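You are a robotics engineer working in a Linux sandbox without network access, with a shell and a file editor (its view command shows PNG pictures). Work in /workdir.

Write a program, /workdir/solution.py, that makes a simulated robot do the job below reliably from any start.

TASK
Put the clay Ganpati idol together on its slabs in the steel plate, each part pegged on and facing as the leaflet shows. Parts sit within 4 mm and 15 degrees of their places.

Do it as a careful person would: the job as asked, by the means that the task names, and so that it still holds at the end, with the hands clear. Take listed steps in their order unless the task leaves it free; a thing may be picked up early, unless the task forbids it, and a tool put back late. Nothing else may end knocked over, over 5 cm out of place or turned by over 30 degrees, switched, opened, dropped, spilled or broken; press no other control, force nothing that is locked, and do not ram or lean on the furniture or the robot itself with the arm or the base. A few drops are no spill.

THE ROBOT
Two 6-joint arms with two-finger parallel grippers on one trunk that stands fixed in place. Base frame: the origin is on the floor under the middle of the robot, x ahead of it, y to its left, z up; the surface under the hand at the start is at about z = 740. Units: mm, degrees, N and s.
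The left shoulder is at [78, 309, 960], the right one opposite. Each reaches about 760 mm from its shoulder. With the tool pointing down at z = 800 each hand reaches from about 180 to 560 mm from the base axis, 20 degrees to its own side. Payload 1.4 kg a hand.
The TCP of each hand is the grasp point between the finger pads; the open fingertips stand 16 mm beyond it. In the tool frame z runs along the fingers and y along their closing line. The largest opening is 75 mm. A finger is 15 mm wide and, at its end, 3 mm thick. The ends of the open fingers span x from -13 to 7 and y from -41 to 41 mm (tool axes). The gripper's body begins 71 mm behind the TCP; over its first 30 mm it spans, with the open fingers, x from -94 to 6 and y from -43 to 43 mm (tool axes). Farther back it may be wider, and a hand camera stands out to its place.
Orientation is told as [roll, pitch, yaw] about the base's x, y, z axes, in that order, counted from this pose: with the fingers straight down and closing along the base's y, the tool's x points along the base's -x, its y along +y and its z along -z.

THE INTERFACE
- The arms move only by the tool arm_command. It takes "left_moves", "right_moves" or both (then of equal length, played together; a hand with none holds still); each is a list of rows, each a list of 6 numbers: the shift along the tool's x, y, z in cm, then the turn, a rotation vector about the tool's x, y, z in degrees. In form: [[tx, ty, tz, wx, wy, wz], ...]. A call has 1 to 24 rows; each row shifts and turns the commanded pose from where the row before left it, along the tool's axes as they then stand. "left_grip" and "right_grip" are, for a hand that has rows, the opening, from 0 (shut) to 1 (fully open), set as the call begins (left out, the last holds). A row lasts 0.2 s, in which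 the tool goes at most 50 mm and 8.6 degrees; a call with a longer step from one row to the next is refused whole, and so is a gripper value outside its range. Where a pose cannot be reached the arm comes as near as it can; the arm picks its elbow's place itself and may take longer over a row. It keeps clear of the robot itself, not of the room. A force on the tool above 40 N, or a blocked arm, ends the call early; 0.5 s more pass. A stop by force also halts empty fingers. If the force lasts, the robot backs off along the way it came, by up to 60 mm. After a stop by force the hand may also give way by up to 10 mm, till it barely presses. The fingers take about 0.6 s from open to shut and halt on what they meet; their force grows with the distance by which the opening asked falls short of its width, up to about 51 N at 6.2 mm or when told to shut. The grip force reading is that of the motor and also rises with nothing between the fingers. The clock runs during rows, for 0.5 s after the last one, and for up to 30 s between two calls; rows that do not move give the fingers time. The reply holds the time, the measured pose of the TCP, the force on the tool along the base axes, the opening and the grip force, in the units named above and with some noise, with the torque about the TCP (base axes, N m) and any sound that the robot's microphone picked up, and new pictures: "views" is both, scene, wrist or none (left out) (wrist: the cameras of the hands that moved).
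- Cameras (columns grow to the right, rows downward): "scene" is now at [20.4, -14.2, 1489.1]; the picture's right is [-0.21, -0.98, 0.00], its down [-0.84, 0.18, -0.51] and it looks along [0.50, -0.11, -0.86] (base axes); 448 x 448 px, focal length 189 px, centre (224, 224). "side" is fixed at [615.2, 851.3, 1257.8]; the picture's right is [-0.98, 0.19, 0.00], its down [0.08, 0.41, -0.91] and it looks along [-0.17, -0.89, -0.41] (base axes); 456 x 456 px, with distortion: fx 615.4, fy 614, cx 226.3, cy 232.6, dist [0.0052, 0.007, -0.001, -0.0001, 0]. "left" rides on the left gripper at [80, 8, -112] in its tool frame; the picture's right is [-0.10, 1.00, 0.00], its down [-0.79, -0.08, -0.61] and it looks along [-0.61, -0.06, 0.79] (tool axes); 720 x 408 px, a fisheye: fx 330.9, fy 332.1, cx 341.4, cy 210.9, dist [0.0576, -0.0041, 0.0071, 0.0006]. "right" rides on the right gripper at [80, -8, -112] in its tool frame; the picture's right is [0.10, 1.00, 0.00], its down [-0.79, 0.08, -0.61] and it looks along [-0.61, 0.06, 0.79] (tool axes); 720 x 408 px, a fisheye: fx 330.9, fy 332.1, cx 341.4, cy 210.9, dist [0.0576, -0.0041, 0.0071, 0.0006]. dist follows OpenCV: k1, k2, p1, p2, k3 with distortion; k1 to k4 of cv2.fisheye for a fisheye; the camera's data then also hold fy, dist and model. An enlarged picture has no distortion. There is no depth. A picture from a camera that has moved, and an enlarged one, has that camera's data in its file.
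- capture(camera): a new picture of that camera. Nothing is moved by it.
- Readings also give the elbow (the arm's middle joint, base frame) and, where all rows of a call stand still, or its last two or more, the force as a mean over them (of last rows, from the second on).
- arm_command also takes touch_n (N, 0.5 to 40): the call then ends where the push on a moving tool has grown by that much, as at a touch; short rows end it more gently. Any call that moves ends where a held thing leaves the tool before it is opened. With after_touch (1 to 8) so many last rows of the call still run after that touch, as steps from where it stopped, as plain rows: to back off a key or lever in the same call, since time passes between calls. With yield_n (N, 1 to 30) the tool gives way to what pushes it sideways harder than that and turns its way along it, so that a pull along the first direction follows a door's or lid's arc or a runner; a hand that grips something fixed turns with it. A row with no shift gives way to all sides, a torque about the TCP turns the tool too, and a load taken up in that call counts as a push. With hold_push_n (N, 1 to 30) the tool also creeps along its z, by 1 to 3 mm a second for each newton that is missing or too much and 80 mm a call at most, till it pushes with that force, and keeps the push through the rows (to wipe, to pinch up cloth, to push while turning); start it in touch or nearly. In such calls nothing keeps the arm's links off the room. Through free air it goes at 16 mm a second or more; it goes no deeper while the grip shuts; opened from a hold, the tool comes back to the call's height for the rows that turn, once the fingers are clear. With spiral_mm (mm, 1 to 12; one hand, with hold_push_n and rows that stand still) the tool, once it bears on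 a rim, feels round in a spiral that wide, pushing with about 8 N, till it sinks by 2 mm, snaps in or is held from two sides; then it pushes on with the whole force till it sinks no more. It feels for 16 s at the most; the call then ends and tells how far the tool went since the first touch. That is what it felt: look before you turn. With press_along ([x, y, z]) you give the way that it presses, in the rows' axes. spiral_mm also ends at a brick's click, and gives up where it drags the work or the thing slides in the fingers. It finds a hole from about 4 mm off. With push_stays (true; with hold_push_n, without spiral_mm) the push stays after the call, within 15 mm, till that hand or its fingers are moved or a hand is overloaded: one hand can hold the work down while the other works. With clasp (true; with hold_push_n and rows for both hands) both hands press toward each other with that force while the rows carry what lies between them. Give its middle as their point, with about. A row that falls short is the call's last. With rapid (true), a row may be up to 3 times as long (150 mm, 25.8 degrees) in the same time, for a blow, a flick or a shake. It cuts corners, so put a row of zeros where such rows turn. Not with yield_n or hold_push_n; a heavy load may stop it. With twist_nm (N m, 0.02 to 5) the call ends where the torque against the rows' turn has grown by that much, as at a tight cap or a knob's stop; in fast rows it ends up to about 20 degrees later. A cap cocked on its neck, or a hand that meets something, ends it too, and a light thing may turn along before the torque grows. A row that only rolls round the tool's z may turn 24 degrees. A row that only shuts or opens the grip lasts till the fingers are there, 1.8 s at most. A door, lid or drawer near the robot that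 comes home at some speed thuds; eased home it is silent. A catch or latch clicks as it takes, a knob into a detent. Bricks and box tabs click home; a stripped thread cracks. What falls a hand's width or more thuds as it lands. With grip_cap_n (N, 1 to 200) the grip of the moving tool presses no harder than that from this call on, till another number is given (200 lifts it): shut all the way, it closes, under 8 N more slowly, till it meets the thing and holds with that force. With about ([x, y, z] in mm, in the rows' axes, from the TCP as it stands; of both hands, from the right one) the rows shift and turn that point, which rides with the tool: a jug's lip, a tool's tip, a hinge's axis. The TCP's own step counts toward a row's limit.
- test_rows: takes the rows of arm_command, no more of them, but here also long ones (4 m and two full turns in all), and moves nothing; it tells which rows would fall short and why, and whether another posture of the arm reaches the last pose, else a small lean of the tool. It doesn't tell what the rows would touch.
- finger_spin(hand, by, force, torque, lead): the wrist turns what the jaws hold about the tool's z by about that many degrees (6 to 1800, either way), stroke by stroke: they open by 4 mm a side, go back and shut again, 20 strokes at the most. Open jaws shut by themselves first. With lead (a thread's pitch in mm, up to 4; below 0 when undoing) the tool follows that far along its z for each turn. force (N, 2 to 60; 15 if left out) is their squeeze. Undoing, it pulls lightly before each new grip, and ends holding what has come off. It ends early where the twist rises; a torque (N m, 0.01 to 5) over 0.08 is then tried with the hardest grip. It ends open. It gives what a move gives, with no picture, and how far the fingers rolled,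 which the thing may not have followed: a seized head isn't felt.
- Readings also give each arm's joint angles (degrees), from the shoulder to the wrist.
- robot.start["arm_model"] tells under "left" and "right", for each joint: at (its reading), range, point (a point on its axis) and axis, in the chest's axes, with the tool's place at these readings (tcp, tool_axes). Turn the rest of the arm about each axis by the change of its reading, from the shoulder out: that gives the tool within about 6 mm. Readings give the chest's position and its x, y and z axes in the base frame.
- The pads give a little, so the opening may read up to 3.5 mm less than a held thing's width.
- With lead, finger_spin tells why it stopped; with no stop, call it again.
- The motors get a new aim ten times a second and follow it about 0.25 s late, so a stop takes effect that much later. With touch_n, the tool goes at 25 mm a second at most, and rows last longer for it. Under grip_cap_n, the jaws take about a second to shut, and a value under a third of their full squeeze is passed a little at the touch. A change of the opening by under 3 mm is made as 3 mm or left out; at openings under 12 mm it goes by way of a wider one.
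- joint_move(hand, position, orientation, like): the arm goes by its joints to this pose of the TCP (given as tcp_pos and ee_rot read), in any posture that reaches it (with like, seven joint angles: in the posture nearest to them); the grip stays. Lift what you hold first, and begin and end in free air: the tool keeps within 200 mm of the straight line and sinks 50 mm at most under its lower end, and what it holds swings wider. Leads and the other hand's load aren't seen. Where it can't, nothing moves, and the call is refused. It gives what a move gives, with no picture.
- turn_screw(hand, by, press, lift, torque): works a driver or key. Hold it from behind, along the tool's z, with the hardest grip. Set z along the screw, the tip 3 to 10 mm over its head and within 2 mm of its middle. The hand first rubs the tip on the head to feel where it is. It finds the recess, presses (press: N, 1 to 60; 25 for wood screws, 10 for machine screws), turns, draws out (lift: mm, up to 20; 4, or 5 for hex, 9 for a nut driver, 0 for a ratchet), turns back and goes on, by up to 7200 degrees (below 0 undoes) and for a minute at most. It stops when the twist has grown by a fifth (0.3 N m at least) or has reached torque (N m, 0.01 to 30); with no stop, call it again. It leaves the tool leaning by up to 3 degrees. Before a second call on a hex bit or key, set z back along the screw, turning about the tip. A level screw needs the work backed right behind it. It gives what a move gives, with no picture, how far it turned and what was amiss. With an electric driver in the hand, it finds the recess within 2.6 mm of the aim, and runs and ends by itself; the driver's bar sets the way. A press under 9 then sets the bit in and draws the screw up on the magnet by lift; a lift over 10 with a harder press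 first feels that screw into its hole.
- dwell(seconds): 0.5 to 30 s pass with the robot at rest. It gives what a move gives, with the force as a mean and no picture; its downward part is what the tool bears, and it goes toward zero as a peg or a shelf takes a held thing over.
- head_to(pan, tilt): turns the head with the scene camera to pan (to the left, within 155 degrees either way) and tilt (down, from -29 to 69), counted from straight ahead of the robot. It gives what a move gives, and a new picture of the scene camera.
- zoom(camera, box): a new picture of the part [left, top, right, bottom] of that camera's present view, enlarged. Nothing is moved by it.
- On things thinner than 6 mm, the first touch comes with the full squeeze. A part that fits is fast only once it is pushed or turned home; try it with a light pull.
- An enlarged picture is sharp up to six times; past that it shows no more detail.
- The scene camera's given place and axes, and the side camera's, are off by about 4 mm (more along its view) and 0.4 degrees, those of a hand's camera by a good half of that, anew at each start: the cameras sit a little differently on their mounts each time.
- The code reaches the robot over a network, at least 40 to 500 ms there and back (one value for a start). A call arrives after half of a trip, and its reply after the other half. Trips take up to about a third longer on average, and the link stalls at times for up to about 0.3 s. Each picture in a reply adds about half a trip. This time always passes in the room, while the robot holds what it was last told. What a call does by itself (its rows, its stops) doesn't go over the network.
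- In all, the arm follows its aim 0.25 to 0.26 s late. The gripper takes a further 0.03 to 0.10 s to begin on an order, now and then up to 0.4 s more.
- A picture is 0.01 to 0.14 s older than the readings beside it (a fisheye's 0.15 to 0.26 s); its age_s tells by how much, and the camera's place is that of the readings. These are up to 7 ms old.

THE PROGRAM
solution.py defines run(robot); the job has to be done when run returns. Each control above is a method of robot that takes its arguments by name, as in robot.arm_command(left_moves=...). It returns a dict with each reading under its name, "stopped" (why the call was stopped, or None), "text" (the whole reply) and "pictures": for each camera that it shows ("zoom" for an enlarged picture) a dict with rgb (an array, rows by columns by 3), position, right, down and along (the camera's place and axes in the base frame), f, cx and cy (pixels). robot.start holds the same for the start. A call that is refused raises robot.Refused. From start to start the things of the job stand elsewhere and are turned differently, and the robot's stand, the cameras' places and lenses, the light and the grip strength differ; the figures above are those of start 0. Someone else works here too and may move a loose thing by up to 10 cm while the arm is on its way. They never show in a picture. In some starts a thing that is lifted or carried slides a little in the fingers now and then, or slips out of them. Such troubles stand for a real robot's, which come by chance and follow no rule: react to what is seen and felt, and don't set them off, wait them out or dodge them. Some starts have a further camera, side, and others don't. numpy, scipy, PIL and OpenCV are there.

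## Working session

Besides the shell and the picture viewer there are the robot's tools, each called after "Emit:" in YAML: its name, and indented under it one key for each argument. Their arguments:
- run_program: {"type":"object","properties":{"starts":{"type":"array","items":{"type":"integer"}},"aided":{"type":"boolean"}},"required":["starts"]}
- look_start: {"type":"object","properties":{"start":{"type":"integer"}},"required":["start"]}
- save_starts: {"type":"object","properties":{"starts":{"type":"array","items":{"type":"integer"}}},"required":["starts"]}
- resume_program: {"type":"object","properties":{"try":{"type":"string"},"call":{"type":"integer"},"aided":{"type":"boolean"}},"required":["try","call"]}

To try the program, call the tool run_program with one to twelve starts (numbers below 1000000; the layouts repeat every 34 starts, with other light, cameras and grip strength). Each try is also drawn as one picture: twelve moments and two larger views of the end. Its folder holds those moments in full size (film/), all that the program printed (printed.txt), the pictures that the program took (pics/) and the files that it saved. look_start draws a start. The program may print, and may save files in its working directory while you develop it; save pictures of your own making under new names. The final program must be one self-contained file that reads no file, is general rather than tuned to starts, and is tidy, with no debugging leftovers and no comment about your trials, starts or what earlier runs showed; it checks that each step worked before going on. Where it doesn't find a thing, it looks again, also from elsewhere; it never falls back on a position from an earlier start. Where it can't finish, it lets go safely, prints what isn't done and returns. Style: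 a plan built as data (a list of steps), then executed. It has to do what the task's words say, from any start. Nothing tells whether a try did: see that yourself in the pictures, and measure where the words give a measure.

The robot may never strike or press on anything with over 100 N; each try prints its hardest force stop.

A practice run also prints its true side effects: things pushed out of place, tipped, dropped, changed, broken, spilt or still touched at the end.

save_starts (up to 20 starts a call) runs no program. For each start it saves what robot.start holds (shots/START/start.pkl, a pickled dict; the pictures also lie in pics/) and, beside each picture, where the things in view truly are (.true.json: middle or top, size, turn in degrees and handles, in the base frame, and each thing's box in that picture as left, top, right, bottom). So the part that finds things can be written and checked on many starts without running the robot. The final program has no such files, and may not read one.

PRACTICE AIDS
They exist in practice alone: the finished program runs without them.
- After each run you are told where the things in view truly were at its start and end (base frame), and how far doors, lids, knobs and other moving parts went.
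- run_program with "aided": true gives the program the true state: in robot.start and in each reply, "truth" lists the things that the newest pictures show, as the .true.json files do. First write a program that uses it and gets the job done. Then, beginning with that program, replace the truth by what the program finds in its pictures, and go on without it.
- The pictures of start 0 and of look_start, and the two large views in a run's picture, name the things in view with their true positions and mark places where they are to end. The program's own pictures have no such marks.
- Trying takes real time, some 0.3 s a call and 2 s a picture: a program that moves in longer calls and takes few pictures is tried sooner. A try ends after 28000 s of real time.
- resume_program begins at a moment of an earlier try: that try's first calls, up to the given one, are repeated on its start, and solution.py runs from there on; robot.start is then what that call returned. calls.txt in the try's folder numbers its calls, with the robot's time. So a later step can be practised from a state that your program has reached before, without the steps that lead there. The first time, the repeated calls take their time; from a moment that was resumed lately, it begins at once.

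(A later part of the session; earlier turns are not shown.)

```bash
cd /workdir && cat src/75_seating.py src/76_job.py src/43_parts.py
```

```text
# ======================================================================== putting a part on its peg

SEARCH = [(0, 0, 0), (0, 0, 0), (2, 0, 0), (-2, 0, 0), (0, 2, 0), (0, -2, 0)]
FEEL = 0.85 * np.sqrt(np.arange(8))[:, None] * bearing(137.5 * np.arange(8), 0)


class Seating:
    """Puts the part that an arm holds on the peg of a step, while the other arm's camera watches.

    While it is wary, it stops at pictures that leave a doubt. swing is by how much the part's turn between the
    fingers may be off."""

    def __init__(self, handler, step, arm, tool, wary):
        self.handler, self.rig, self.room, self.step, self.arm = handler, handler.rig, handler.room, step, arm
        seats = seat_choices(step.kind, self.room.seat(step))[0][:, 0]
        self.turn = inv(seats[0]) @ seats[norm(rotvec((inv(seats) @ tool @ arm.load.T)[:, :3, :3])).argmin()]
        self.wary, self.swing = wary, 4.0

    @property
    def seat(self):
        return self.room.seat(self.step) @ self.turn

    @property
    def foot(self):
        return apply(self.seat, self.step.kind.hole)

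    @property
    def hole(self):
        """The part's hole in the tool's axes."""
        return apply(self.arm.load.T, self.step.kind.hole)

    @property
    def out(self):
        return -self.room.seat(self.step)[:3, :3] @ self.step.kind.way_in

    def tool(self, height=0.0):
        """The tool's pose with the part at a height over its seat."""
        return shifted(self.seat @ inv(self.arm.load.T), height * self.out)

    def misfit(self):
        """How far the held part's hole lies over its peg's foot, and beside the peg."""
        off = apply(self.arm.tool, self.hole) - self.foot
        return off @ self.out, norm(np.cross(off, self.out))

    def carry_out(self):
        arm, handler, step, clear = self.arm, self.handler, self.step, self.step.length + 25
        if step.kind is HALO:
            self.show()
        self.rig.approach(arm, self.tool(), clear * self.out)
        if handler.see_load(arm) > 3.5 and self.wary:
            raise Trouble('it has slid in the fingers')
        width, heights = (24, (25, 45, 65)) if step.kind is HALO else (7, (5, step.length + 5))
        self.post_watcher(self.tool(), width, heights)
        self.observe(8)
        arm.steer(self.tool(clear))
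        try:
            if not any(self.lower(frame(self.out, X) @ offset) for offset in SEARCH):
                raise Upset('it does not go onto its peg')
        except Trouble:
            if arm.gap > 1.5:
                handler.withdraw(arm, self.out, clear - self.misfit()[0])
            raise
        if step.on in STEPS:
            self.straighten()
        self.room.seated[step.name] = piece = handler.release(arm)
        handler.back_off(arm, piece)
        piece.share = self.observe(3)
        self.room.level()

    def show(self):
        """Holds the halo up beside the idol, which hides its foot at the seat, to learn how it hangs in the fingers."""
        arm = self.arm
        shifts = [(ahead, SIDE[arm.hand] * aside, 50) for aside in (115, 90, -115) for ahead in (0, -35, 30)]
        for tool in shifted(self.tool(), np.array(shifts)):
            q, margin = arm.solve(tool[None])
            if margin[0] > 3 and arm.allowed(q)[0] and arm.leeway(q, OPEN, self.room.obstacles(), True, arm.load)[0] > 6:
                self.rig.approach(arm, tool, 0 * Z)
                self.post_watcher(tool, 24, (0, 50, 100), 300)
                if min(self.observe(8), self.observe(3)) > 0.55:
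                    self.swing = 0.25
                return

    def post_watcher(self, tool, width, heights, nearest=190):
        """Brings the other camera to see the part's foot along the fingers' closing line, which their own can't."""
        def dislike(ways, _):
            return 5 * (1 - (ways @ tool[:3, 1]) ** 2) + 2 * (ways @ self.out) ** 2

        arm = self.arm
        ring = width * bearing(np.arange(0, 360, 90), 0) @ frame(self.out, tool[:3, 1]).T
        points = np.concatenate([apply(tool, self.hole) + height * self.out + ring for height in heights])
        holder = [*arm.obstacles(tool)[:4], *arm.obstacles(backed(tool, 1.4 * STAND_OFF))[:4]]
        self.rig.visit(arm.other, self.rig.vantages(arm.other, points, (nearest, 540), (6, 72), dislike,
                                                    keep_off=holder, floor=TABLE + 45))

    def observe(self, reach):
        """Fits the idol and the part to a picture from each hand; gives the part's share."""
        arm, name = self.arm, self.step.name
        arm.settle()
        part = arm.held if arm.load else self.room.seated[name]
        centre = (self.foot + part.centre) / 2
        radius = max(norm(part.centre - centre) + part.radius + 8, 72)
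        views = [hand.look(centre, radius, 2.6 if radius < 90 else 2) for hand in (arm, arm.other)]
        shares = self.handler.scout.fit_idol(views, self.foot, reach, [name], arm if arm.load else None, self.swing)
        log('shares', shares['load' if arm.load else name][0], shares[self.step.on][0],  # dev
            np.array(self.misfit() if arm.load else self.room.astray(self.step, self.room.seated[name])))  # dev
        if arm.load and self.wary and is_gone(*shares[self.step.on]):
            raise Upset(f'the {self.step.on} cannot be made out')
        return shares['load' if arm.load else name][0]

    def lower(self, offset):
        """One try to slide the part onto its peg; tells whether it is so far on that it may be let go."""
        arm, length, down = self.arm, self.step.length, -self.out
        above = self.misfit()[0] > length + 7
        arm.creep(self.tool(length + 7), down if above else -down, 6 if above else 3, 1.5, give=8, point=self.hole)
        if self.observe(3) < 0.35 and self.wary:
            raise Trouble('it does not lie in the fingers as it did')
        if arm.solve(np.array([self.tool(), self.tool(length)]))[1].min() < 1:
            raise OutOfReach('the arm cannot hold it square to its seat')
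        left = arm.creep(shifted(self.tool(-1), offset), down, 2.2, 0.8, length + 2.5, point=self.hole,
                         feel=FEEL @ frame(down, X).T)
        log('lowered', left - 1)  # dev
        for give in (7, 11, None):
            self.observe(3)
            height, beside = self.misfit()
            if not (give and 2.2 < height < length - 2 and beside < 3.5):
                return height < (3 if self.step.kind is TRUNK else length - 5) and beside < 5
            arm.creep(self.tool(-1), down, 2.2, guided=length + 10, give=give, point=self.hole)

    def straighten(self):
        """Leads the part round with the one that bears it, if that has turned on its own peg."""
        arm, bearer = self.arm, self.room.seated[self.step.on]
        yaw = rotvec((bearer.T @ inv(self.room.place(STEPS[self.step.on])))[:3, :3])[2]
        straight = turned(bearer.T, -yaw * Z, apply(bearer.T, bearer.kind.hole))
        goal, middle = self.room.seat(self.step, straight) @ self.turn @ inv(arm.load.T), arm.load.centre
        move = apply(goal, middle) - apply(self.tool(), middle)
        if norm(move) > 1.3 and arm.solve(goal)[1] > 1:
            log('straighten', yaw, move)  # dev
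            arm.creep(goal, unit(move), 1.5, give=5, point=middle)
            self.observe(3)
# ======================================================================== the job

PATIENCE = 8
TIME_LIMIT = 14000
ALLOWED = 4.0, 15.0


class Job:
    """Works through the plan, and takes up again what has come undone."""

    def __init__(self, robot):
        self.rig = Rig(robot)
        self.scout = Scout(self.rig)
        self.handler = Handler(self.rig, self.scout)
        self.planner, self.upset = None, False
        self.setbacks, self.seatings, self.tried = Counter(), Counter(), {step.name: [] for step in PLAN}

    @property
    def room(self):
        return self.rig.room

    @property
    def holder(self):
        return next((arm for arm in self.rig.arms if arm.load), None)

    def prepare(self):
        """Finds the things and calibrates the arms; tells whether that worked."""
        for _ in range(3):
            with self.caught('getting ready'):
                self.scout.survey()
                self.scout.calibrate()
                return True
        return False

    def next_step(self):
        """The first step still to do whose peg is there, as long as patience and time last."""
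        seated, in_time = self.room.seated, max(arm.reply['t'] for arm in self.rig.arms) < TIME_LIMIT
        return next((step for step in PLAN if step.name not in seated and step.on in seated
                     and self.setbacks[step.name] < PATIENCE and in_time), None)

    def assemble(self):
        """Carries out the steps, and sets down a part that is left in a hand."""
        self.setbacks.clear()
        while step := self.next_step():
            keep('state', self, step)  # dev
            with self.caught(step.name):
                self.advance(step)
        for _ in range(4):
            with self.caught('putting it back'):
                if self.holder:
                    self.move_on(None)

    @contextlib.contextmanager
    def caught(self, name):
        """Counts a trouble against a step, and brings the arms into a known state."""
        try:
            yield
        except (Trouble, self.rig.robot.Refused) as trouble:
            print(f'{name}: {trouble}')
            log('TROUBLE', name, trouble)  # dev
            self.setbacks[name] += PATIENCE if isinstance(trouble, Lost) else 1
            self.upset |= isinstance(trouble, Upset)
            for arm in self.rig.arms:
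                arm.recover_aim()
                arm.wait(1)
                if arm.load and arm.gap < 1.5:
                    self.room.loose.append(Piece(arm.load.kind, set_down(arm.load.kind, arm.held.T, self.room.levels)))
                    self.upset |= bool(self.room.in_plate(arm.held.centre, 60))
                    arm.load = None

    def advance(self, step):
        """Takes the step's part one stage further on its way to its seat."""
        self.setbacks[step.name] += 0.3
        if self.upset:
            self.upset = False
            self.audit(list(self.room.seated))
        elif self.holder:
            self.move_on(step)
        else:
            self.fetch(step)

    def fetch(self, step):
        """Takes the step's part, or else a part that keeps the hands from it."""
        piece, views = self.scout.find(step.kind, self.room.seat(step)[:3, 3])
        if self.sits(step, piece):
            self.room.loose.remove(piece)
            self.room.seated[step.name] = piece
            return
        planner = Planner(self.rig.arms, self.room, step, piece, self.tried[step.name], self.setbacks[step.name] > 3)
        choice = planner.first_grasp()
        if not choice and (hindrance := planner.hindrance()):
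            piece, views = self.scout.find(hindrance[0].kind, hindrance[0].centre)
            its_step = next(other for other in PLAN if other.kind is piece.kind)
            planner = Planner(self.rig.arms, self.room, its_step, piece, self.tried[its_step.name], keep_off=hindrance[1])
            choice = planner.first_grasp()
        if not choice:
            raise Trouble('there is no way to take it')
        arm, grasp, width = choice
        log('PICK', piece.kind.shape.__name__, arm.hand, round(width), round(angle((piece.T @ inv(grasp))[:3, 2], -Z)))  # dev
        self.planner = planner
        self.tried[planner.step.name].append(grasp)
        self.handler.pick(arm, piece, grasp, width, views)

    def move_on(self, step):
        """Seats the held part, passes it to the other hand, or sets it down."""
        arm, planner = self.holder, self.planner
        if planner.step is not step and planner.keep_off is None:
            planner.keep_off = []
        route = planner.onward(arm) or Route(0, 0, 'rest', planner.lying @ inv(arm.load.T))
        if route.action == 'rest':
            self.handler.put_down(arm, route.tool)
        elif route.action == 'pass':
            self.handler.hand_over(arm, route.tool, route.onward, route.width)
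        else:
            Seating(self.handler, step, arm, route.tool, self.setbacks[step.name] < 4).carry_out()
            self.seatings[step.name] += 1
            for arm in self.rig.arms:
                arm.barred = arm.barred[:0]
            piece = self.room.seated[step.name]
            if piece.share < 0.5 or not self.sits(step, piece):
                self.audit([step.name], strict=True)

    def sits(self, step, piece, strict=True):
        """Whether a piece is at the step's place; if strict, well within what is allowed at its first two seatings."""
        bears = any(other.on == step.name for other in PLAN)
        bounds = (2.6 if bears else 3.2, 11) if strict and self.seatings[step.name] < 3 else ALLOWED
        return np.less(self.room.astray(step, piece), bounds).all()

    def audit(self, names, strict=False):
        """Looks at the idol closely; of the named parts, those count as loose again that are gone or sit askew."""
        seated, shares = self.room.seated, self.scout.review(names)
        log('AUDIT', *(f'{step.name} {shares[step.name][0]:.2f} {np.array(self.room.astray(step, seated[step.name]))};'  # dev
                       for step in PLAN if step.name in names))  # dev
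        for step in PLAN:
            if step.name in seated and (step.name in names or step.on not in seated):
                piece, gone = seated[step.name], is_gone(*shares[step.name]) or step.on not in seated
                laden = any(other.on == step.name and other.name in seated for other in PLAN)
                piece.share = shares[step.name][0]
                if gone or not (laden or self.sits(step, piece, strict)):
                    print(f'{step.name}: it does not sit as it should')
                    log('TROUBLE', step.name, 'unseated', gone)  # dev
                    piece.sure = not gone
                    self.room.loose.append(seated.pop(step.name))

    def undone(self):
        seated = self.room.seated
        return [step.name for step in PLAN if step.name not in seated or not self.sits(step, seated[step.name], False)]


def run(robot):
    job = Job(robot)
    if job.prepare():
        for _ in range(3):
            job.assemble()
            with job.caught('checking the idol'):
                job.audit(list(job.room.seated))
                if len(job.room.seated) > len(PLAN):
                    break
    for arm in job.rig.arms:
        with job.caught('taking the hands away'):
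            job.rig.step_aside(arm)
    print('Not done: ' + ', '.join(job.undone()) if job.undone() else 'The idol is put together.')
# ======================================================================== the kinds of parts, and their places

@dataclass(frozen=True)
class Kind:
    """A shape within two corners, the place where it takes its peg, and the turns about z that leave it alike."""
    shape: object
    low: tuple
    high: tuple
    hole: tuple
    alike: int = 1
    way_in: tuple = (0, 0, -1)

    def solid(self):
        return Solid(self.shape, self.low, self.high, float(np.clip(norm(np.subtract(self.high, self.low)) / 140, 0.6, 1.3)))


ROUND = 24
SLABS = Kind(slabs, (-101, -91, 0), (101, 81, 40), (0, 0, 0))
BOLSTER = Kind(bolster, (-26, -13, -11), (26, 13, 12), (0, 0, -9.7), 2)
BELLY = Kind(belly, (-28, -28, -28), (28, 28, 28), (0, 0, -27.8), ROUND)
RIGHT_LEG = Kind(right_leg, (-34, -35, -17), (34, 35, 18), (-14.6, -13, -15.8))
LEFT_LEG = Kind(left_leg, (-34, -35, -17), (34, 35, 18), (14.6, -13, -15.8))
CHEST = Kind(chest, (-41, -23, -21), (41, 22, 22), (0, -0.5, -20.5))
BLESSING_ARM = Kind(blessing_arm, (-13, -32, -24), (12, 32, 25), (1.2, -2.8, -23))
OPEN_ARM = Kind(open_arm, (-10, -44, -24), (15, 41, 25), (1.35, 5, -23))
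HEAD = Kind(head, (-23, -27, -27), (23, 27, 27), (0, 2.1, -26.5))
TRUNK = Kind(trunk, (-10, -26, -51), (28, 16, 12), (0, 0, 0), way_in=tuple(bearing(90, -20)))
EAR = Kind(ear, (-22, -8, -22), (23, 8, 23), (-13.6, 0, -22.7))
CROWN = Kind(crown, (-22, -22, -22), (22, 22, 22), (0, 0, -21.5), ROUND)
MOUSE = Kind(mouse, (-21, -11, -10), (22, 11, 12), (2.3, 0.6, -9.2))
MODAK = Kind(modak, (-10, -10, -11), (10, 10, 11), (0, 0, -11.8), ROUND)
HALO = Kind(halo, (-53, -8, -79), (53, 8, 80), (0, 0, -79))
FINGER = Kind(finger, (-95, 0, -63), (8, 23, 17), (0, 0, 0))
WRIST = Kind(wrist, (-96, -45, -190), (106, 45, -60), (0, 0, 0))


@dataclass(frozen=True)
class Step:
    """A part goes on a peg of another: the peg's foot in that one's axes, its length, and the part's turn on it."""
    name: str
    kind: Kind
    on: str
    peg: tuple
    length: float
    yaw: float = 0.0


PLAN = [
    Step('right bolster', BOLSTER, 'slabs', (-56.4, 43.7, 27.0), 11.0),
    Step('left bolster', BOLSTER, 'slabs', (56.4, 43.7, 27.0), 11.0),
    Step('belly', BELLY, 'slabs', (0, 10.4, 27.0), 11.4),
    Step('right leg', RIGHT_LEG, 'slabs', (-52.4, -25.9, 27.0), 11.6),
    Step('left leg', LEFT_LEG, 'slabs', (52.4, -25.9, 27.0), 11.6),
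    Step('mouse', MOUSE, 'slabs', (40.4, -72.3, 14.8), 8.6),
    Step('chest', CHEST, 'belly', (0, 0, 15.0), 12.5),
    Step('blessing arm', BLESSING_ARM, 'right leg', (-14.2, -0.1, 7.1), 10.0),
    Step('open-handed arm', OPEN_ARM, 'left leg', (14.2, -0.1, 7.1), 10.0),
    Step('head', HEAD, 'chest', (0, -0.5, 8.9), 12.4),
    Step('trunk', TRUNK, 'head', (0, -19.4, -10.9), 15.5),
    Step('right ear', EAR, 'chest', (-32.2, 1.5, 8.9), 12.4, 180),
    Step('left ear', EAR, 'chest', (32.2, 1.5, 8.9), 12.4),
    Step('crown', CROWN, 'head', (0, 2.1, 15.0), 11.0),
    Step('modak', MODAK, 'open-handed arm', (1.5, -30.7, -15.2), 10.0),
    Step('halo', HALO, 'slabs', (0, 53.7, 27.0), 11.3),
]
STEPS = {step.name: step for step in PLAN}
```

```bash
cd /workdir && cat src/52_room.py src/20_kinematics.py
```

```text
# ======================================================================== keeping clear of things

ROOMY = 16.0
EFFORT = np.array([1.2, 1.2, 1, 0.6, 0.5, 0.3])
UPPER_ARM = np.linspace([0, 0, 60, 50], [0, 0, 264, 50], 5)
FOREARM = np.linspace([20, 0, 50, 45], [245, 0, 60, 45], 6)
WRIST_MOTORS = np.array([[-44, 0, -215, 42], [-95, 0, -195, 45.0]])
TABLE_TOP = Box.standing((600, 0), (1200, 3000), 0, TABLE)
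WALL = Box(pose(p=(500, -950, 1000)), np.array([1000, 200, 1000]))


def robot_body(p):
    """What the robot keeps its hands out of: its trunk, its shoulders and its head."""
    p = mirror(p, Y)
    return union(block(p, (0, 0, 551), (163, 430, 302)), limb(p, (60, 300, 700, 50), (60, 300, 900, 50)),
                 block(p, (0, 0, 1200), (110, 150, 400)))


@dataclass(eq=False)
class Balls:
    """An obstacle made of balls (x, y, z, radius)."""
    balls: np.ndarray

    def __post_init__(self):
        self.centre = self.balls[:, :3].mean(0)
        self.radius = (norm(self.balls[:, :3] - self.centre) + self.balls[:, 3]).max()

    def distance(self, points):
        return (cdist(points, self.balls[:, :3]) - self.balls[:, 3]).min(1)


class Padded:
    """An obstacle with a margin round it."""

    def __init__(self, thing, margin):
        self.thing, self.margin, self.centre, self.radius = thing, margin, thing.centre, thing.radius + margin

    def distance(self, points):
        return self.thing.distance(points) - self.margin


def thinned(points, count):
    return points[np.random.default_rng(0).permutation(len(points))[:count]]


@functools.cache
def balls_round(solid, slack, growth=0.0):
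    """A few balls that cover a solid. They stand out by slack, and by more with the distance from its origin."""
    cells = thinned(np.argwhere(solid.grid < -0.4), 60000)
    centres, depth = solid.low + cells * solid.step, -solid.grid[tuple(cells.T)]
    ridge = depth > ndimage.maximum_filter(-solid.grid, 3)[tuple(cells.T)] - 0.7 * solid.step
    balls = thinned(np.c_[centres, depth + slack + growth * norm(centres)][ridge], 2000)
    skin = thinned(solid.points, 6000)
    covers = np.array([norm(skin - ball[:3]) < ball[3] for ball in balls])
    gains, left, chosen = covers.sum(1), np.ones(len(skin), bool), []
    while gains.max() > 2:
        chosen.append(gains.argmax())
        gains -= covers[:, left & covers[chosen[-1]]].sum(1)
        left &= ~covers[chosen[-1]]
    return balls[chosen]


def carried(T, balls):
    centres = balls[..., :3] @ np.swapaxes(T[..., :3, :3], -1, -2) + T[..., None, :3, 3]
    return np.concatenate([centres, np.broadcast_to(balls[..., 3:], (*centres.shape[:-1], 1))], -1)


def finger_balls(gap, fine=True):
    """The fingers in the tool's axes, for one opening or for many."""
    finger = balls_round(FINGER.solid, 0.4 if fine else 5, 0.05) + np.multiply.outer(gap, [[0, 0.5, 0, 0]])
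    return np.concatenate([finger, finger * [1, -1, 1, 1]], -2)


def wrist_balls(fine=True):
    return np.r_[balls_round(WRIST.solid, 3 if fine else 10), WRIST_MOTORS]


def link_balls(links):
    return np.concatenate([carried(links[1], UPPER_ARM), carried(links[2], FOREARM)], -2)


def hand_bodies(tool, gap):
    finger = pose(p=(0, gap / 2, 0))
    return [Body(WRIST.solid, tool), Body(FINGER.solid, tool @ finger),
            Body(FINGER.solid, tool @ np.diag([1.0, -1, 1, 1]) @ finger)]


def clearance(obstacles, balls, most=ROOMY):
    """The least gap between obstacles and each set of balls (..., n, 4), up to a most."""
    centres, radii = np.ascontiguousarray(balls[..., :3]).reshape(-1, 3), balls[..., 3].ravel()
    gaps = np.full(len(radii), float(most))
    low, high = (centres - radii[:, None]).min(0, initial=1e4), (centres + radii[:, None]).max(0, initial=-1e4)
    for obstacle in obstacles:
        if norm(np.clip(obstacle.centre, low, high) - obstacle.centre) < obstacle.radius + most:
            near = np.flatnonzero(norm(centres - obstacle.centre) - radii < obstacle.radius + most)
            gaps[near] = np.minimum(gaps[near], obstacle.distance(centres[near]) - radii[near])
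    return gaps.reshape(balls.shape[:-1]).min(-1)


class Room:
    """What is known of the things on the table."""

    def __init__(self, base, boards, furniture):
        self.boards, self.furniture, self.loose, self.seated = boards, furniture, [], {'slabs': Piece(SLABS, base)}

    @property
    def base(self):
        return self.seated['slabs'].T

    @property
    def levels(self):
        """What a part may lie on."""
        return self.boards + [Box(self.base @ pose(p=(0, y, 0)), np.array(half))
                              for y, half in ((-5, (98, 83, 15)), (7.4, (83, 58, 27)))]

    @property
    def rim(self):
        """The steel plate's rim."""
        return Balls(carried(self.base, np.c_[141 * bearing(np.arange(0, 360, 4), 0) + 7 * Z, np.full(90, 10)]))

    def pieces(self, *without):
        return [piece for piece in (*self.seated.values(), *self.loose) if piece not in without]

    def obstacles(self, *without):
        """The ground counts as a little lower than it is, since a fingertip may touch it."""
        ground = [Box(shifted(box.T, -1.5 * Z), box.half) for box in (TABLE_TOP, *self.boards)]
        return [WALL, self.rim, *ground, *self.furniture,
                *(piece if piece.sure or piece.radius > 35 else Balls(np.array([[*piece.centre, piece.radius + 2]]))
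                  for piece in self.pieces(*without))]

    def on_table(self, points):
        """Whether a part may lie at points."""
        ahead = points[..., 0] - self.base[0, 3]
        return (ahead > -240) & (ahead < 360) & (abs(points[..., 1] + 100) < 680) & (self.furniture[-1].distance(points) > -10)

    def in_plate(self, points, margin=0.0):
        return norm((points - self.base[:3, 3])[..., :2]) < 150 + margin

    def pegged(self, piece):
        """Whether a loose part may stand on a peg."""
        foot = apply(piece.T, piece.kind.hole)
        return self.in_plate(foot) or any(box.distance(foot) < 12 for box in self.furniture)

    def turn_board(self, pivot, yaw):
        """Turns the board under a point about that, with what stands on it."""
        for board in self.boards:
            if level_at([board], pivot) > TABLE:
                for thing in [*(thing for thing in self.furniture + self.loose if level_at([board], thing.centre) > TABLE),
                              board]:
                    thing.T = turned(thing.T, yaw * Z, pivot)

    def move(self, by):
        for thing in (*self.boards, *self.furniture, *self.pieces()):
            thing.T = by @ thing.T

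    def move_idol(self, base):
        by = base @ inv(self.base)
        for piece in self.seated.values():
            piece.T = by @ piece.T

    def level(self):
        """Sets the idol back onto the table; an arm's reckoning has it a little off."""
        self.move_idol(pose(frame(Z, self.base[:3, 0]), (*self.base[:2, 3], TABLE)))

    def seat(self, step, bearer=None):
        """Where a part belongs: on its peg as that stands, square to the slabs unless its own peg is square."""
        if bearer is None:
            bearer = self.seated[step.on].T if step.on in self.seated else self.seat(STEPS[step.on])
        axes = (bearer if step.kind is TRUNK else self.base)[:3, :3] @ rot(Z, step.yaw)
        return pose(axes, apply(bearer, step.peg) - axes @ step.kind.hole)

    def place(self, step):
        """Where the leaflet has a part, counted from the slabs."""
        return self.seat(step, self.place(STEPS[step.on]) if step.on in STEPS else self.base)

    def astray(self, step, piece):
        """By how many mm a part, or what it is to bear, is off the step's place, and by how many degrees."""
        place = self.place(step)
        turns = alike_poses(step.kind, piece.T, 2)
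        T = turns[norm(rotvec((turns @ inv(place))[:, :3, :3])).argmin()]
        points = np.array([step.kind.solid.centre, *(other.peg + other.kind.solid.centre * (other.kind is TRUNK)
                                                     for other in PLAN if other.on == step.name)])
        turned = angle(T[:3, 2], place[:3, 2]) if step.kind.alike == ROUND else norm(rotvec((T @ inv(place))[:3, :3]))
        return norm(apply(T, points) - apply(place, points)).max(), turned

    def resting(self, piece):
        """A loose part's pose on what it lies on; an arm's reckoning has it a little above or below."""
        T = set_down(piece.kind, piece.T, self.levels)
        return T if norm((T - piece.T)[:3, 3]) < 9 else piece.T

    def way_out(self, piece):
        """The way in which to lift a loose part: up, unless it hangs on its peg."""
        for step in PLAN:
            seat, hole = self.seat(step), piece.kind.hole
            if step.kind is piece.kind and norm(apply(piece.T, hole) - apply(seat, hole)) < step.length:
                return -seat[:3, :3] @ step.kind.way_in
        return Z

    def free_spots(self, piece, keep_off):
        """Level places on the table or a board with room for a part and a hand, well spread."""
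        grid = np.stack(np.meshgrid(np.arange(-150, 100, 12) + self.base[0, 3], np.arange(-600, 400, 12), TABLE), -1)
        spots, radius = grid.reshape(-1, 3), min(piece.radius, 45)
        levels = level_at(self.boards, spots[:, None] + (radius + 6) * bearing(np.arange(0, 360, 45), 0))
        spots = np.c_[spots[:, :2], levels[:, 0]][np.ptp(levels, axis=1) == 0]
        spots = spots[~self.in_plate(spots, 10 + radius)]
        probes = np.c_[spots + 10 * Z, np.full(len(spots), radius)][:, None]
        gaps = clearance([*self.furniture, *self.pieces(piece), *keep_off], probes, 45) - abs(spots[:, 1] + 50) / 100
        chosen = []
        while len(chosen) < 14 and gaps.max(initial=0) > 12:
            chosen.append(spots[gaps.argmax()])
            gaps[norm(spots - chosen[-1]) < 60] = 0
        return np.reshape(chosen, (-1, 3))


def joint_line(a, b):
    return np.linspace(a, b, int(norm((b - a) * EFFORT) / 1.6) + 2)[1:]


def find_path(start, goal, free, hints, tries=250):
    """The corners of a way through free joint angles, found by two trees that grow toward each other."""
    def grow(tree, target):
        branch = min(tree, key=lambda branch: norm(branch[-1] - target))
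        line = joint_line(branch[-1], target)
        reached = np.argmin(np.r_[free(line), False])
        if reached == len(line) or reached > 4:
            tree.append([*branch, line[-1] if reached == len(line) else line[reached - 3]])
        return reached == len(line)

    trees = [[[start]], [[goal]]]
    if grow(trees[0], goal):
        return [start, goal]
    for tree, targets in zip(trees, hints):
        for target in targets:
            grow(tree, target)
    for k in range(tries):
        mine, other = trees[k % 2], trees[1 - k % 2]
        if k > 1:
            grow(mine, np.clip(start + RANDOM.random() * (goal - start) + RANDOM.normal(0, 12 + k / 5, 6), *LIMITS.T))
        if grow(other, mine[-1][-1]):
            corners = trees[0][-1] + trees[1][-1][-2::-1]
            path = [start]
            while len(corners) > 1:
                corners = corners[next(n for n in range(len(corners) - 1, 0, -1)
                                       if n == 1 or free(joint_line(corners[0], corners[n])).all()):]
                path.append(corners[0])
            return path
    return None
# ======================================================================== kinematics

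SHOULDER = {'left': np.array([60.0, 300.0, 960.0]), 'right': np.array([60.0, -300.0, 960.0])}
JOINTS = ((2, (0, 0, 0)), (1, (20, 0, 0)), (1, (0, 0, 264)), (1, (245, 0, 60)), (2, (74, 0, 0)), (0, (0, 0, 0)))
LIMITS = np.array([[-148, 148], [-88, 118], [2, 175], [-88, 88], [-88, 88], [-118, 118.0]])
FLANGE = pose([[0, 0, 1], [0, 1, 0], [-1, 0, 0]], (166.3, 0, -44))
DOWN = np.diag([-1.0, 1.0, -1.0])
LINK_MASSES = ((1, (0, 0, 132), 1.5), (2, (130, 0, 50), 1.0), (3, (50, 0, 20), 0.45), (4, (10, 0, 0), 0.4),
               (5, (70, 0, 0), 0.7))
HOME_JOINTS = np.array([0, 11, 109, 60, 0, 0.0])


def link_frames(hand, q):
    """Frames of the six links and of the tool for joint angles (..., 6)."""
    q = np.radians(np.asarray(q, float) - [0, 0, 90, 0, 0, 0])
    T, frames = pose(p=SHOULDER[hand]), []
    for k, (axis, offset) in enumerate(JOINTS):
        J = pose(p=np.broadcast_to(offset, q.shape[:-1] + (3,)))
        i, j = (axis + 1) % 3, (axis + 2) % 3
        J[..., i, i] = J[..., j, j] = np.cos(q[..., k])
        J[..., j, i] = np.sin(q[..., k])
        J[..., i, j] = -J[..., j, i]
        T = T @ J
        frames.append(T)
    return frames + [T @ FLANGE]


def fk(hand, q):
    return link_frames(hand, q)[-1]


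def ik(hand, T):
    """Joint angles for tool poses (..., 4, 4), and how many degrees they keep from the nearest limit."""
    R, p = T[..., :3, :3], T[..., :3, 3]
    w = p - 166.3 * R[..., 2] - 44 * R[..., 0] - SHOULDER[hand]
    q1 = np.arctan2(w[..., 1], w[..., 0])
    M = R @ FLANGE[:3, :3].T
    c, s = np.cos(q1)[..., None], np.sin(q1)[..., None]
    n0, n1, n2 = c * M[..., 0, :] + s * M[..., 1, :], c * M[..., 1, :] - s * M[..., 0, :], M[..., 2, :]
    q5 = np.arcsin(np.clip(n1[..., 0], -1, 1))
    q6 = np.arctan2(-n1[..., 2], n1[..., 1])
    pitch = np.arctan2(-n2[..., 0], n0[..., 0])
    r = np.hypot(w[..., 0], w[..., 1]) - 20 - 74 * np.cos(pitch)
    h = w[..., 2] + 74 * np.sin(pitch)
    upper, fore = 264.0, np.hypot(245, 60)
    cos_bend = (r * r + h * h - upper ** 2 - fore ** 2) / (2 * upper * fore)
    bend = np.arccos(np.clip(cos_bend, -1, 1))
    q2 = np.arctan2(r, h) - np.arctan2(fore * np.sin(bend), upper + fore * np.cos(bend))
    q3 = bend + np.arctan2(60, 245)
    q4 = (pitch - q2 - q3 + 1.5 * np.pi) % (2 * np.pi) - np.pi
    q = np.degrees(np.stack([q1, q2, q3, q4, q5, q6], -1))
    margin = np.minimum(q - LIMITS[:, 0], LIMITS[:, 1] - q).min(-1)
    stretch = np.where(cos_bend < 1, np.degrees(bend) - 12, -12 - 100 * (cos_bend - 1))
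    return q, np.minimum(margin, stretch)


def gravity(hand, q, masses):
    """The torques at the joints from masses (link, centre, kg)."""
    frames, torque = link_frames(hand, q), np.zeros(np.shape(q))
    for link, centre, mass in masses:
        for j, (axis, _) in enumerate(JOINTS[:link + 1]):
            lever = apply(frames[link], centre) - frames[j][..., :3, 3]
            torque[..., j] += 0.00981 * mass * np.cross(lever, frames[j][..., :3, axis])[..., 2]
    return torque


def sag(hand, q):
    """How far the links hang off their motors' angles under their own weight, in degrees."""
    torque = gravity(hand, q, LINK_MASSES)
    return (torque * [0, 0.059, 0.025, 0.40, 0.50, 0] + np.tanh(torque / 0.05) * [0, 0, 0, 0.10, 0.11, 0]
            + (q - HOME_JOINTS) * [0, 0.0037, 0.0052, 0.0039, 0.0022, 0] + [0, -0.56, 0.08, 0.23, 0, 0])


def backlash(lag):
    """How far the links trail their motors, from how far the motors trail their command."""
    return np.clip(lag, -0.4, 0.4) * [-0.38, -0.07, 0, 0, 0, 0] + np.tanh(lag / 0.05) * [0, 0, 0, 0, 0.03, -0.07]


def read_pose(reply, hand):
    R = Rotation.from_euler('xyz', reply[hand + '_ee_rot'], degrees=True).as_matrix() @ DOWN
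    return pose(R, reply[hand + '_tcp_pos'])


class ArmModel:
    """Where an arm truly is. Its errors: six joint zeros, a shift of the shoulder, the seat of the camera."""
    SPREAD = np.array([0.5, 0.35, 0.4, 2.4, 2.0, 2.5, 1.3, 1.3, 1.3, 0.12, 0.12, 0.12, 1.3, 1.3, 3.4])

    def __init__(self, hand, nominal_mount):
        self.hand, self.nominal_mount = hand, nominal_mount
        self.set(np.zeros(15))

    def set(self, errors):
        self.errors, self.zeros = errors, errors[:6]
        home = fk(self.hand, [HOME_JOINTS, HOME_JOINTS + self.zeros])[:, :3, 3]
        self.shift = errors[6:9] + home[0] - home[1] + [0, 1.1 * SIDE[self.hand], 1.5]
        self.mount = self.nominal_mount @ nudge(errors[9:])

    def links(self, q):
        return [shifted(T, self.shift) for T in link_frames(self.hand, q)]

    def tool(self, q):
        """The tool's pose at true joint angles."""
        return shifted(fk(self.hand, q), self.shift)

    def motors(self, q):
        """What the motors read at true joint angles."""
        return q - self.zeros - sag(self.hand, q - self.zeros)

    def solve(self, T):
        """True joint angles for true tool poses, and the margin that the motors then keep from their limits."""
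        q, margin = ik(self.hand, shifted(T, -self.shift))
        motors = q - self.zeros
        limit = np.minimum(motors - LIMITS[:, 0], LIMITS[:, 1] - motors).min(-1)
        return q, np.minimum(np.minimum(limit, motors[..., 2] - 26), margin + 2)
```

```bash
cd /workdir && cat src/72_looking.py; cat mk.py; cat dev/devrun.py
```

```text
# ======================================================================== finding out where things are

NEIGHBOURHOOD = 95.0


def is_gone(share, length):
    """Whether so little of an outline is borne out that the thing can't be there."""
    return share < 0.3 and length > 40


class Scout:
    """Keeps the room up to date with the cameras."""

    def __init__(self, rig):
        self.rig, self.robot, self.scene_error, self.inspected = rig, rig.robot, np.eye(4), []

    @property
    def room(self):
        return self.rig.room

    def overview(self, pan=-10, tilt=58):
        """The table as the scene camera shows it with the empty arms out of the way."""
        for arm in self.rig.arms:
            self.rig.step_aside(arm)
        whole = View.of(self.robot.head_to(pan=pan, tilt=tilt)['pictures']['scene'])
        uv = whole.project([(x, y, TABLE) for x in range(180, 860, 20) for y in range(-760, 560, 20)])
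        tiles, side = [], 75
        for top in np.arange(uv[:, 1].min(), uv[:, 1].max() - 12, 62):
            u = uv[(uv[:, 1] >= top) & (uv[:, 1] < top + side), 0]
            for left in np.linspace(u.min(), u.max() - side, int(np.ceil((np.ptp(u) - side) / 64)) + 1):
                corner = np.clip([left, top], 0, len(whole.rgb) - side).astype(int)
                reply = self.robot.zoom(camera='scene', box=[*corner.tolist(), *(corner + side).tolist()])
                tiles.append(View.of(reply['pictures']['zoom']))
        plan = mosaic(tiles, whole, (150, -800), (930, 620))
        plan.T = self.scene_error @ plan.T
        return plan

    def locate_slabs(self):
        """An overview that shows the slabs, and their pose."""
        for pan, tilt in ((-10, 58), (-22, 52), (2, 62)):
            plan = self.overview(pan, tilt)
            base = find_base(plan)
            if base is not None:
                error = pose(p=(base[:3, 3] - plan.eye) * (TABLE - base[2, 3]) / (base[2, 3] - plan.eye[2]))
                return plan, base, error
        raise Trouble('the slabs are not to be seen')

    def survey(self):
        """Finds the slabs, the furniture and the parts roughly, from above."""
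        plan, base, error = self.locate_slabs()
        self.scene_error, plan.T, base = error @ self.scene_error, error @ plan.T, error @ base
        self.rig.room, self.rig.doubt = Room(base, *find_furniture(plan, base)), 18
        self.guess(plan, False)

    def guess(self, plan, in_plate):
        """Puts what an overview shows in the place of earlier guesses, as far as it explains the clay there."""
        def shows(piece, known):
            region = silhouette(piece, plan)
            return not region.any() or unexplained(plan, known)[region].mean() > 0.3

        room, earlier = self.room, self.room.loose
        room.loose = [piece for piece in earlier if piece.sure and shows(piece, [])]
        room.loose += recognise(plan, self.missing(), room.pieces(), room.levels,
                                lambda at: room.on_table(at) and (in_plate or not room.in_plate(at)))
        room.loose += [piece for piece in earlier if piece not in room.loose and shows(piece, room.pieces())]
        keep('plan', plan, room)  # dev

    def missing(self):
        """The kinds of the parts that are neither seated, nor held, nor surely found."""
        kinds = [step.kind for step in PLAN if step.name not in self.room.seated]
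        for piece in [arm.load for arm in self.rig.arms if arm.load] + [piece for piece in self.room.loose if piece.sure]:
            if piece.kind in kinds:
                kinds.remove(piece.kind)
        return kinds

    def calibrate(self):
        """Learns the arms' errors from the pegs of the bare slabs, seen in many postures."""
        rig, base, sightings = self.rig, self.room.base, []
        for arm in rig.arms:
            visited, seen = [arm.q], 0
            while seen < 10 and len(visited) < 20:
                rig.visit(arm, rig.vantages(arm, apply(base, BASE_PEGS), (200, 400), (25, 88),
                                            lambda ways, q: -cdist(q, visited).min(1) / 20))
                visited.append(arm.q)
                view = arm.look(base[:3, 3] + 25 * Z, 130)
                match = match_base_pegs(view, base, 50)
                if match:
                    sightings.append(Sighting(view, arm.posture, *match))
                    seen += 1
            rig.step_aside(arm)
        models = {arm.hand: arm.model for arm in rig.arms}
        misses = calibrate(sightings, models, base)[1] if sightings else []
        sightings = [sighting for sighting, miss in zip(sightings, misses) if miss < 2.5]
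        if min(sum(sighting.view.hand == hand for sighting in sightings) for hand in HANDS) < 5:
            raise Trouble('the pegs on the slabs do not show well enough')
        found, misses = calibrate(sightings, models, base)
        log('calibrated', misses, (found - base)[:3, 3])  # dev
        self.room.move(found @ inv(base))
        self.scene_error, rig.doubt = found @ inv(base) @ self.scene_error, 0

    def take_vantage(self, arm, centre, pieces, earlier, ranges=(220, 340), elevations=(20, 85)):
        """Brings a camera to see a place or the pieces there from another side than earlier pictures did."""
        def dislike(ways, _):
            return 8 * np.maximum(ways @ sides.T - 0.4, 0).max(1, initial=0) + 3 * (ways[:, 2] - 0.75) ** 2

        sides = np.reshape([unit(view.eye - centre) for view in earlier], (-1, 3))
        points = centre + 15 * np.r_[bearing(np.arange(0, 360, 90), 0), [Z]]
        if norm((arm.other.tool[:3, 3] - centre)[:2]) < 260:
            self.rig.step_aside(arm.other)
        self.rig.visit(arm, self.rig.vantages(arm, points, ranges, elevations, dislike, pieces))

    def inspect(self, centre, pieces=()):
        """Looks at a place closely and brings the loose parts there up to date; gives those, and the pictures."""
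        def near(at, radius=0.0):
            return (norm((at - centre)[:2]) < NEIGHBOURHOOD + 0.3 * radius and room.on_table(at)
                    and all(view.shows(view.project(at), 0.5 * radius * view.scale(at)) for view in views))

        arm = min((arm for arm in self.rig.arms if not arm.load), key=lambda arm: norm(centre - SHOULDER[arm.hand]))
        room, views = self.room, []
        for _ in range(2):
            self.take_vantage(arm, centre, pieces, views)
            views.append(arm.look(centre, 135))
        if room.in_plate(centre):
            self.fit_idol([view.facing(centre, 135, 2) for view in views], centre, 8)
        expected = [piece for piece in room.loose if piece in pieces or near(piece.centre, piece.radius)]
        found = [piece for piece in sorted(expected, key=lambda piece: -piece.share) if self.confirm(piece, views)]
        unseated = [step.kind for step in PLAN if step.name not in room.seated]
        for view in views:
            for piece in recognise(view.facing(centre, 135, 1.6), unseated, room.pieces(), room.levels, near):
                expected.append(piece)
                room.loose.append(piece)
                if self.confirm(piece, views):
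                    found.append(piece)
                    alike = [other for other in room.loose if other.sure and other.kind is piece.kind]
                    for other in alike if len(alike) > unseated.count(piece.kind) else []:
                        other.sure = other in found
        for piece in expected:
            if piece not in found and not self.is_bare(piece, views):
                room.loose.append(piece)
        self.inspected.append(centre)
        return found, views

    def is_bare(self, piece, views):
        """Whether pictures show a piece's place, and no clay there but that of other parts."""
        known, clay = self.room.pieces(), []
        for view in close_ups(piece, views):
            points, normals = piece.rim(view.eye, [*known, *view.hidden_by], 2, view)
            if len(points):
                clay += list(sample(unexplained(view, known), view.project(points - 3 * normals)[None])[0])
        under_others = any(other.distance(piece.centre[None])[0] < 5 for other in known)
        return np.mean(clay) < 0.2 if len(clay) > piece.radius else under_others

    def confirm(self, piece, views):
        """Makes sure of a loose piece from close pictures, or strikes it off."""
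        known = self.room.pieces(piece)
        seen = tested([piece], close_ups(piece, views), known)[0] if piece.sure else piece
        if not piece.sure or seen.share < piece.share - 0.12:
            seen = identify(piece, views, known, self.room.levels)
        log('seen', piece.kind.shape.__name__, piece.sure, round(seen.share, 2), seen.centre - piece.centre)  # dev
        keep('confirm', seen, views, known)  # dev
        piece.sure = seen.share > 0.62
        if piece.sure:
            piece.T, piece.share = seen.T, seen.share
        else:
            self.room.loose.remove(piece)
        return piece.sure

    def find(self, kind, seat):
        """The loose part of a kind that lies nearest to a seat, as close pictures have just shown it, and those."""
        looked = []
        for search in (list, self.look_over, lambda: self.unseen_places(looked[:1])):
            places, before = search(), len(looked)
            while True:
                likely = sorted((piece for piece in self.room.loose if piece.kind is kind
                                 and all(norm(piece.centre - centre) > 25 for centre in looked[before:])),
                                key=lambda piece: norm(piece.centre - seat) - 300 * piece.sure)[:1]
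                if not likely and not places:
                    break
                centre = likely[0].centre if likely else places.pop(0)
                looked += [centre] * len(likely)
                with contextlib.suppress(OutOfReach):
                    found, views = self.inspect(centre, likely)
                    for piece in found:
                        if piece.kind is kind and (piece in likely or norm(piece.centre - centre) < 25):
                            return piece, views
        raise Lost('it is nowhere to be seen')

    def look_over(self):
        """Renews the guesses from a new overview; gives their places."""
        self.guess(self.overview(), True)
        return [piece.centre for piece in sorted(self.room.loose, key=lambda piece: piece.share) if not piece.sure]

    def unseen_places(self, last_seen):
        """Places all over the table: first those round where a part was last seen, or else on the boards."""
        room = self.room
        places = np.array([(room.base[0, 3] + ahead, y, BOARD)
                           for ahead in range(-190, 280, 115) for y in range(-690, 500, 115)])
        places = places[room.on_table(places)]
        if last_seen:
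            return list(places[np.argsort(norm(places - last_seen[0]))])
        ranks = np.min([np.maximum(board.distance(places), 0) for board in room.levels], 0)
        ranks += 300 * room.in_plate(places) + 300 * (cdist(places, [*self.inspected, Z]).min(1) < 50)
        return list(places[np.argsort(ranks)])

    def fit_idol(self, views, pivot, reach, doubted=(), holder=None, swing=4.0):
        """Fits the seated parts and a holder's load to pictures, in the first one's reckoning; gives their shares."""
        room, idol = self.room, loosely(np.eye(4), pivot, (0.4, 0.4, 0.7), reach / 3)
        things = {}
        for name, piece in room.seated.items():
            play = (0, 0) if name == 'slabs' else ((2, 2, 6), 1.2) if name in doubted else ((0.8, 0.8, 2), 0.4)
            things[name] = piece.solid, (*idol, *loosely(piece.T, apply(piece.T, piece.kind.hole), *play))
        if holder:
            things['load'] = holder.load.solid, (holder.tool, *loosely(holder.load.T, PINCH, (2, swing, 2), (2, 1, 2)))
        shots = [Shot(view, () if view is views[0] else loosely(view.T, pivot, 0.4, reach / 2), things, room.loose)
                 for view in views]
        for shot in shots if reach > 4 else []:
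            slide([shot], shot.camera[1] if shot is not shots[0] else idol[1], reach)
        fit(shots, (3, 2.5, 2, 1.3, 0.9, 0.9))
        log('fitted', 'idol', idol[1].x, 'cam', *(shot.camera[1].x[3:] for shot in shots[1:]),  # dev
            *((name, things[name][1][-2].x) for name in (['load'] if holder else [*doubted][-1:])))  # dev
        keep('observe', shots)  # dev
        for name, piece in room.seated.items():
            piece.T = end_of(things[name][1])
        if holder:
            holder.load.T = inv(holder.tool) @ end_of(things['load'][1])
        return {name: agreement(shots, name) for name in things}

    def review(self, doubted, may_have_moved=True):
        """Looks at the idol from several sides; gives the shares of its parts."""
        room = self.room
        centre, views = apply(room.base, (0, 0, 60)), []
        for arm in self.rig.arms:
            for _ in range(0 if arm.load else 3 if arm.other.load else 2):
                self.take_vantage(arm, centre, list(room.seated.values()), views, (260, 380), (12, 60))
                views.append(arm.look(centre, 135, 2))
        shares = self.fit_idol(views, centre, 8, doubted)
        if may_have_moved and shares['slabs'][0] < 0.35:
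            _, base, error = self.locate_slabs()
            room.move_idol(error @ base)
            return self.review(doubted, False)
        for name in doubted:
            if shares[name][0] < 0.5 and room.seated[name].kind not in (SLABS, TRUNK):
                shares[name] = max(shares[name][0], self.seek_turned(room.seated[name], views)), shares[name][1]
        room.level()
        return shares

    def seek_turned(self, piece, views):
        """Gives the share of a seated part that has turned on its peg, and its pose then; or else 0."""
        foot, yaws = apply(piece.T, piece.kind.hole), np.arange(0, 360 / piece.kind.alike, 24)
        best = tested([Piece(piece.kind, turned(piece.T, yaw * Z, foot)) for yaw in yaws], close_ups(piece, views),
                      self.room.pieces(piece))[0]
        log('turned', round(best.share, 2), rotvec((best.T @ inv(piece.T))[:3, :3]))  # dev
        if best.share < 0.65:
            return 0.0
        piece.T = best.T
        return best.share
"""python mk.py [steps] [folder call]: builds a development solution.py with a frozen copy of the library."""
import sys,os,shutil,time
os.system('python /workdir/build.py'); name='lib_%d'%(time.time()%1e6); os.makedirs('/workdir/dev/frozen',exist_ok=True); shutil.copy('/workdir/dev/lib.py',f'/workdir/dev/frozen/{name}.py')
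steps=int(sys.argv[1]) if len(sys.argv)>1 else 99; state=('/workdir/'+sys.argv[2],int(sys.argv[3])) if len(sys.argv)>3 else None
open('/workdir/solution.py','w').write(f"import sys; sys.path[:0]=['/workdir/dev','/workdir/dev/frozen']\nimport {name} as L, devrun\ndef run(robot): devrun.main(robot,L,{steps},{state},{os.environ.get('ONLY') and os.environ['ONLY'].split(',')})\n")
"""Development wrapper: logs calls, keeps pictures of the fits, saves and restores the job's state."""
import sys,os,pickle,time,traceback; sys.path.insert(0,'/workdir/dev')
import numpy as np, cv2
np.set_printoptions(precision=1,suppress=True,linewidth=220)
def kname(L,solid):
    for n in 'SLABS BOLSTER BELLY RIGHT_LEG LEFT_LEG CHEST BLESSING_ARM OPEN_ARM HEAD TRUNK EAR CROWN MOUSE MODAK HALO FINGER WRIST'.split():
        if getattr(L,n).__dict__.get('solid') is solid: return n
def pv(L,v): return dict(jpg=cv2.imencode('.jpg',v.rgb,[cv2.IMWRITE_JPEG_QUALITY,96,cv2.IMWRITE_JPEG_SAMPLING_FACTOR,cv2.IMWRITE_JPEG_SAMPLING_FACTOR_444])[1],T=v.T,f=v.f,c=v.c,hand=v.hand,hidden=[(kname(L,b.solid),b.T) for b in v.hidden_by])
def pp(L,p): return p and (kname(L,p.solid),p.T,p.share,p.sure)
def up(L,t):
    if t is None: return None
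    p=L.Piece(getattr(L,t[0]),t[1],t[2]); p.sure=t[3]; return p
def dump(L,job):
    r=job.room
    return dict(boards=[(b.T,b.half) for b in r.boards],furniture=[(b.T,b.half) for b in r.furniture],loose=[pp(L,p) for p in r.loose],seated={n:pp(L,p) for n,p in r.seated.items()},
        planner=job.planner and (job.planner.step.name,job.planner.lying,[]),arms=[dict(errors=a.model.errors,mount=a.model.nominal_mount,lens=(a.lens.f,a.lens.c,a.lens.fisheye),aim=a.aim,known=a.aim_known,load=pp(L,a.load),barred=a.barred,motors=a.motors,gap=a.gap) for a in job.rig.arms],
        scene_error=job.scout.scene_error,inspected=list(job.scout.inspected))
def restore(L,job,d):
    r=L.Room(np.eye(4),[L.Box(*b) for b in d['boards']],[L.Box(*b) for b in d['furniture']]); r.loose=[up(L,t) for t in d['loose']]; r.seated={n:up(L,t) for n,t in d['seated'].items()}; job.rig.room=r
    for a,s in zip(job.rig.arms,d['arms']):
        a.model.nominal_mount=s['mount']; a.model.set(s['errors']); a.lens=L.View(np.zeros((408,720,3),np.uint8),np.eye(4),*s['lens']); a.aim,a.aim_known,a.load,a.barred,a.motors,a.gap=s['aim'],s['known'],up(L,s['load']),s['barred'],s['motors'],s['gap']
    if job.holder: job.holder.load.sure=True
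    if job.holder and d.get('planner'): n,T,c=d['planner']; job.planner=L.Planner(job.rig.arms,r,L.STEPS[n],L.Piece(job.holder.load.kind,T),[])
    r.furniture=[L.Box(L.shifted(b.T,-23*L.Z),b.half-[8,8,0]) if abs(b.T[2,3]-695)<6 else b for b in r.furniture]
    job.scout.scene_error,job.scout.inspected=d['scene_error'],d['inspected']
class Rec:
    def __init__(s,robot,L):
        s.r=robot; s.L=L; s.start=robot.start; s.Refused=robot.Refused; s.n=0; s.troubles=0; s.cap=1e9; s.last=robot.start; s.f=open('log.pkl','ab'); s.rec('start',{},robot.start); L.DEV.say=s.say; L.DEV.keep=s.keep
    def put(s,e): pickle.dump(e,s.f); s.f.flush()
    def rec(s,name,args,r):
        e={k:v for k,v in r.items() if k!='pictures' and (k!='text' or r.get('stopped') or name=='test_rows' or 'sound' in v or 'reach' in v)}; e.update(_name=name,_args=args,_n=s.n,pictures={k:{**p,'rgb':None} for k,p in r.get('pictures',{}).items()}); s.put(e)
    def say(s,*a):
        s.troubles+=a[0]=='TROUBLE'
        with open('say.txt','a') as f: print(s.n,'t%.0f'%s.last.get('t',0),*(round(float(x),2) if isinstance(x,float) else x for x in a),file=f)
    def keep(s,what,*a):
        L=s.L; e=dict(_name=what,_n=s.n,t=s.last.get('t'))
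        if what=='creep': e.update(v=a)
        elif what=='state': e.update(state=dump(L,a[0]),step=a[1].name); s.say('STATE',a[1].name,'cpu %.0f'%time.process_time())
        elif what=='plan': e.update(view=pv(L,a[0]),loose=[pp(L,p) for p in a[1].loose])
        elif what=='confirm': e.update(shots=[dict(view=pv(L,v),things={'p':pp(L,a[0])[:2]},blockers=[(kname(L,b.solid),b.T) for b in a[2]],matches={}) for v in L.close_ups(a[0],a[1])],share=a[0].share)
        else: e.update(shots=[dict(view=pv(L,sh.view),T0=sh.picture.T,things={(n if isinstance(n,str) else 'p'):(kname(L,so),L.end_of(ch)) for n,(so,ch) in sh.things.items()},
             blockers=[(kname(L,b.solid),b.T) for b in sh.blockers if b not in sh.picture.hidden_by and hasattr(b,'solid')],matches={(n if isinstance(n,str) else 'p'):m for n,m in sh.matches.items()}) for sh in a[0]])
        s.put(e)
    def __getattr__(s,name):
        def f(**a):
            if s.last.get('t',0)>s.cap or os.path.exists('/workdir/KILL'): s.say('CAP'); raise SystemExit
            try: r=getattr(s.r,name)(**a)
            except s.Refused as e: s.say('REFUSED',name,str(e)[:200]); raise
            s.n+=1
            if 't' in r and 'left_tcp_pos' in r: s.last=r
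            if r.get('stopped'): s.say('STOPPED',r['stopped'][:160])
            s.rec(name,a,r); return r
        return f
def main(robot,L,steps=99,state=None,only=None,cap=5200,troubles=14):
    r=Rec(robot,L)
    try:
        if state:
            folder,n=state; E=[]
            with open(folder+'/log.pkl','rb') as f:
                while not (E and E[-1]['_name']=='state' and E[-1]['_n']>=n): E.append(pickle.load(f))
            r.start={**robot.start,'pictures':pickle.load(open('/workdir/shots/0/start.pkl','rb'))['pictures']}
            L.Job.prepare=lambda job:restore(L,job,E[-1]['state']) or True
        if only:
            def pick(job):
                s=next((s for s in L.PLAN if s.name in only and s.name not in job.room.seated and job.setbacks[s.name]<L.PATIENCE),None)
                if s is None: raise SystemExit
                return s
            L.Job.next_step=pick; cap,troubles=600+450*len(only),6
        go=L.Job.advance
        def limited(job,step):
            if len(job.room.seated)>steps or os.path.exists('/workdir/STOP') or r.troubles>=troubles: raise SystemExit
            go(job,step)
        L.Job.advance=limited; r.cap=r.start.get('t',0)+cap
        L.run(r)
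    except SystemExit: pass
    except Exception: r.say(traceback.format_exc()); print(traceback.format_exc()[-600:])
    r.say('END cpu %.0f'%time.process_time())
```

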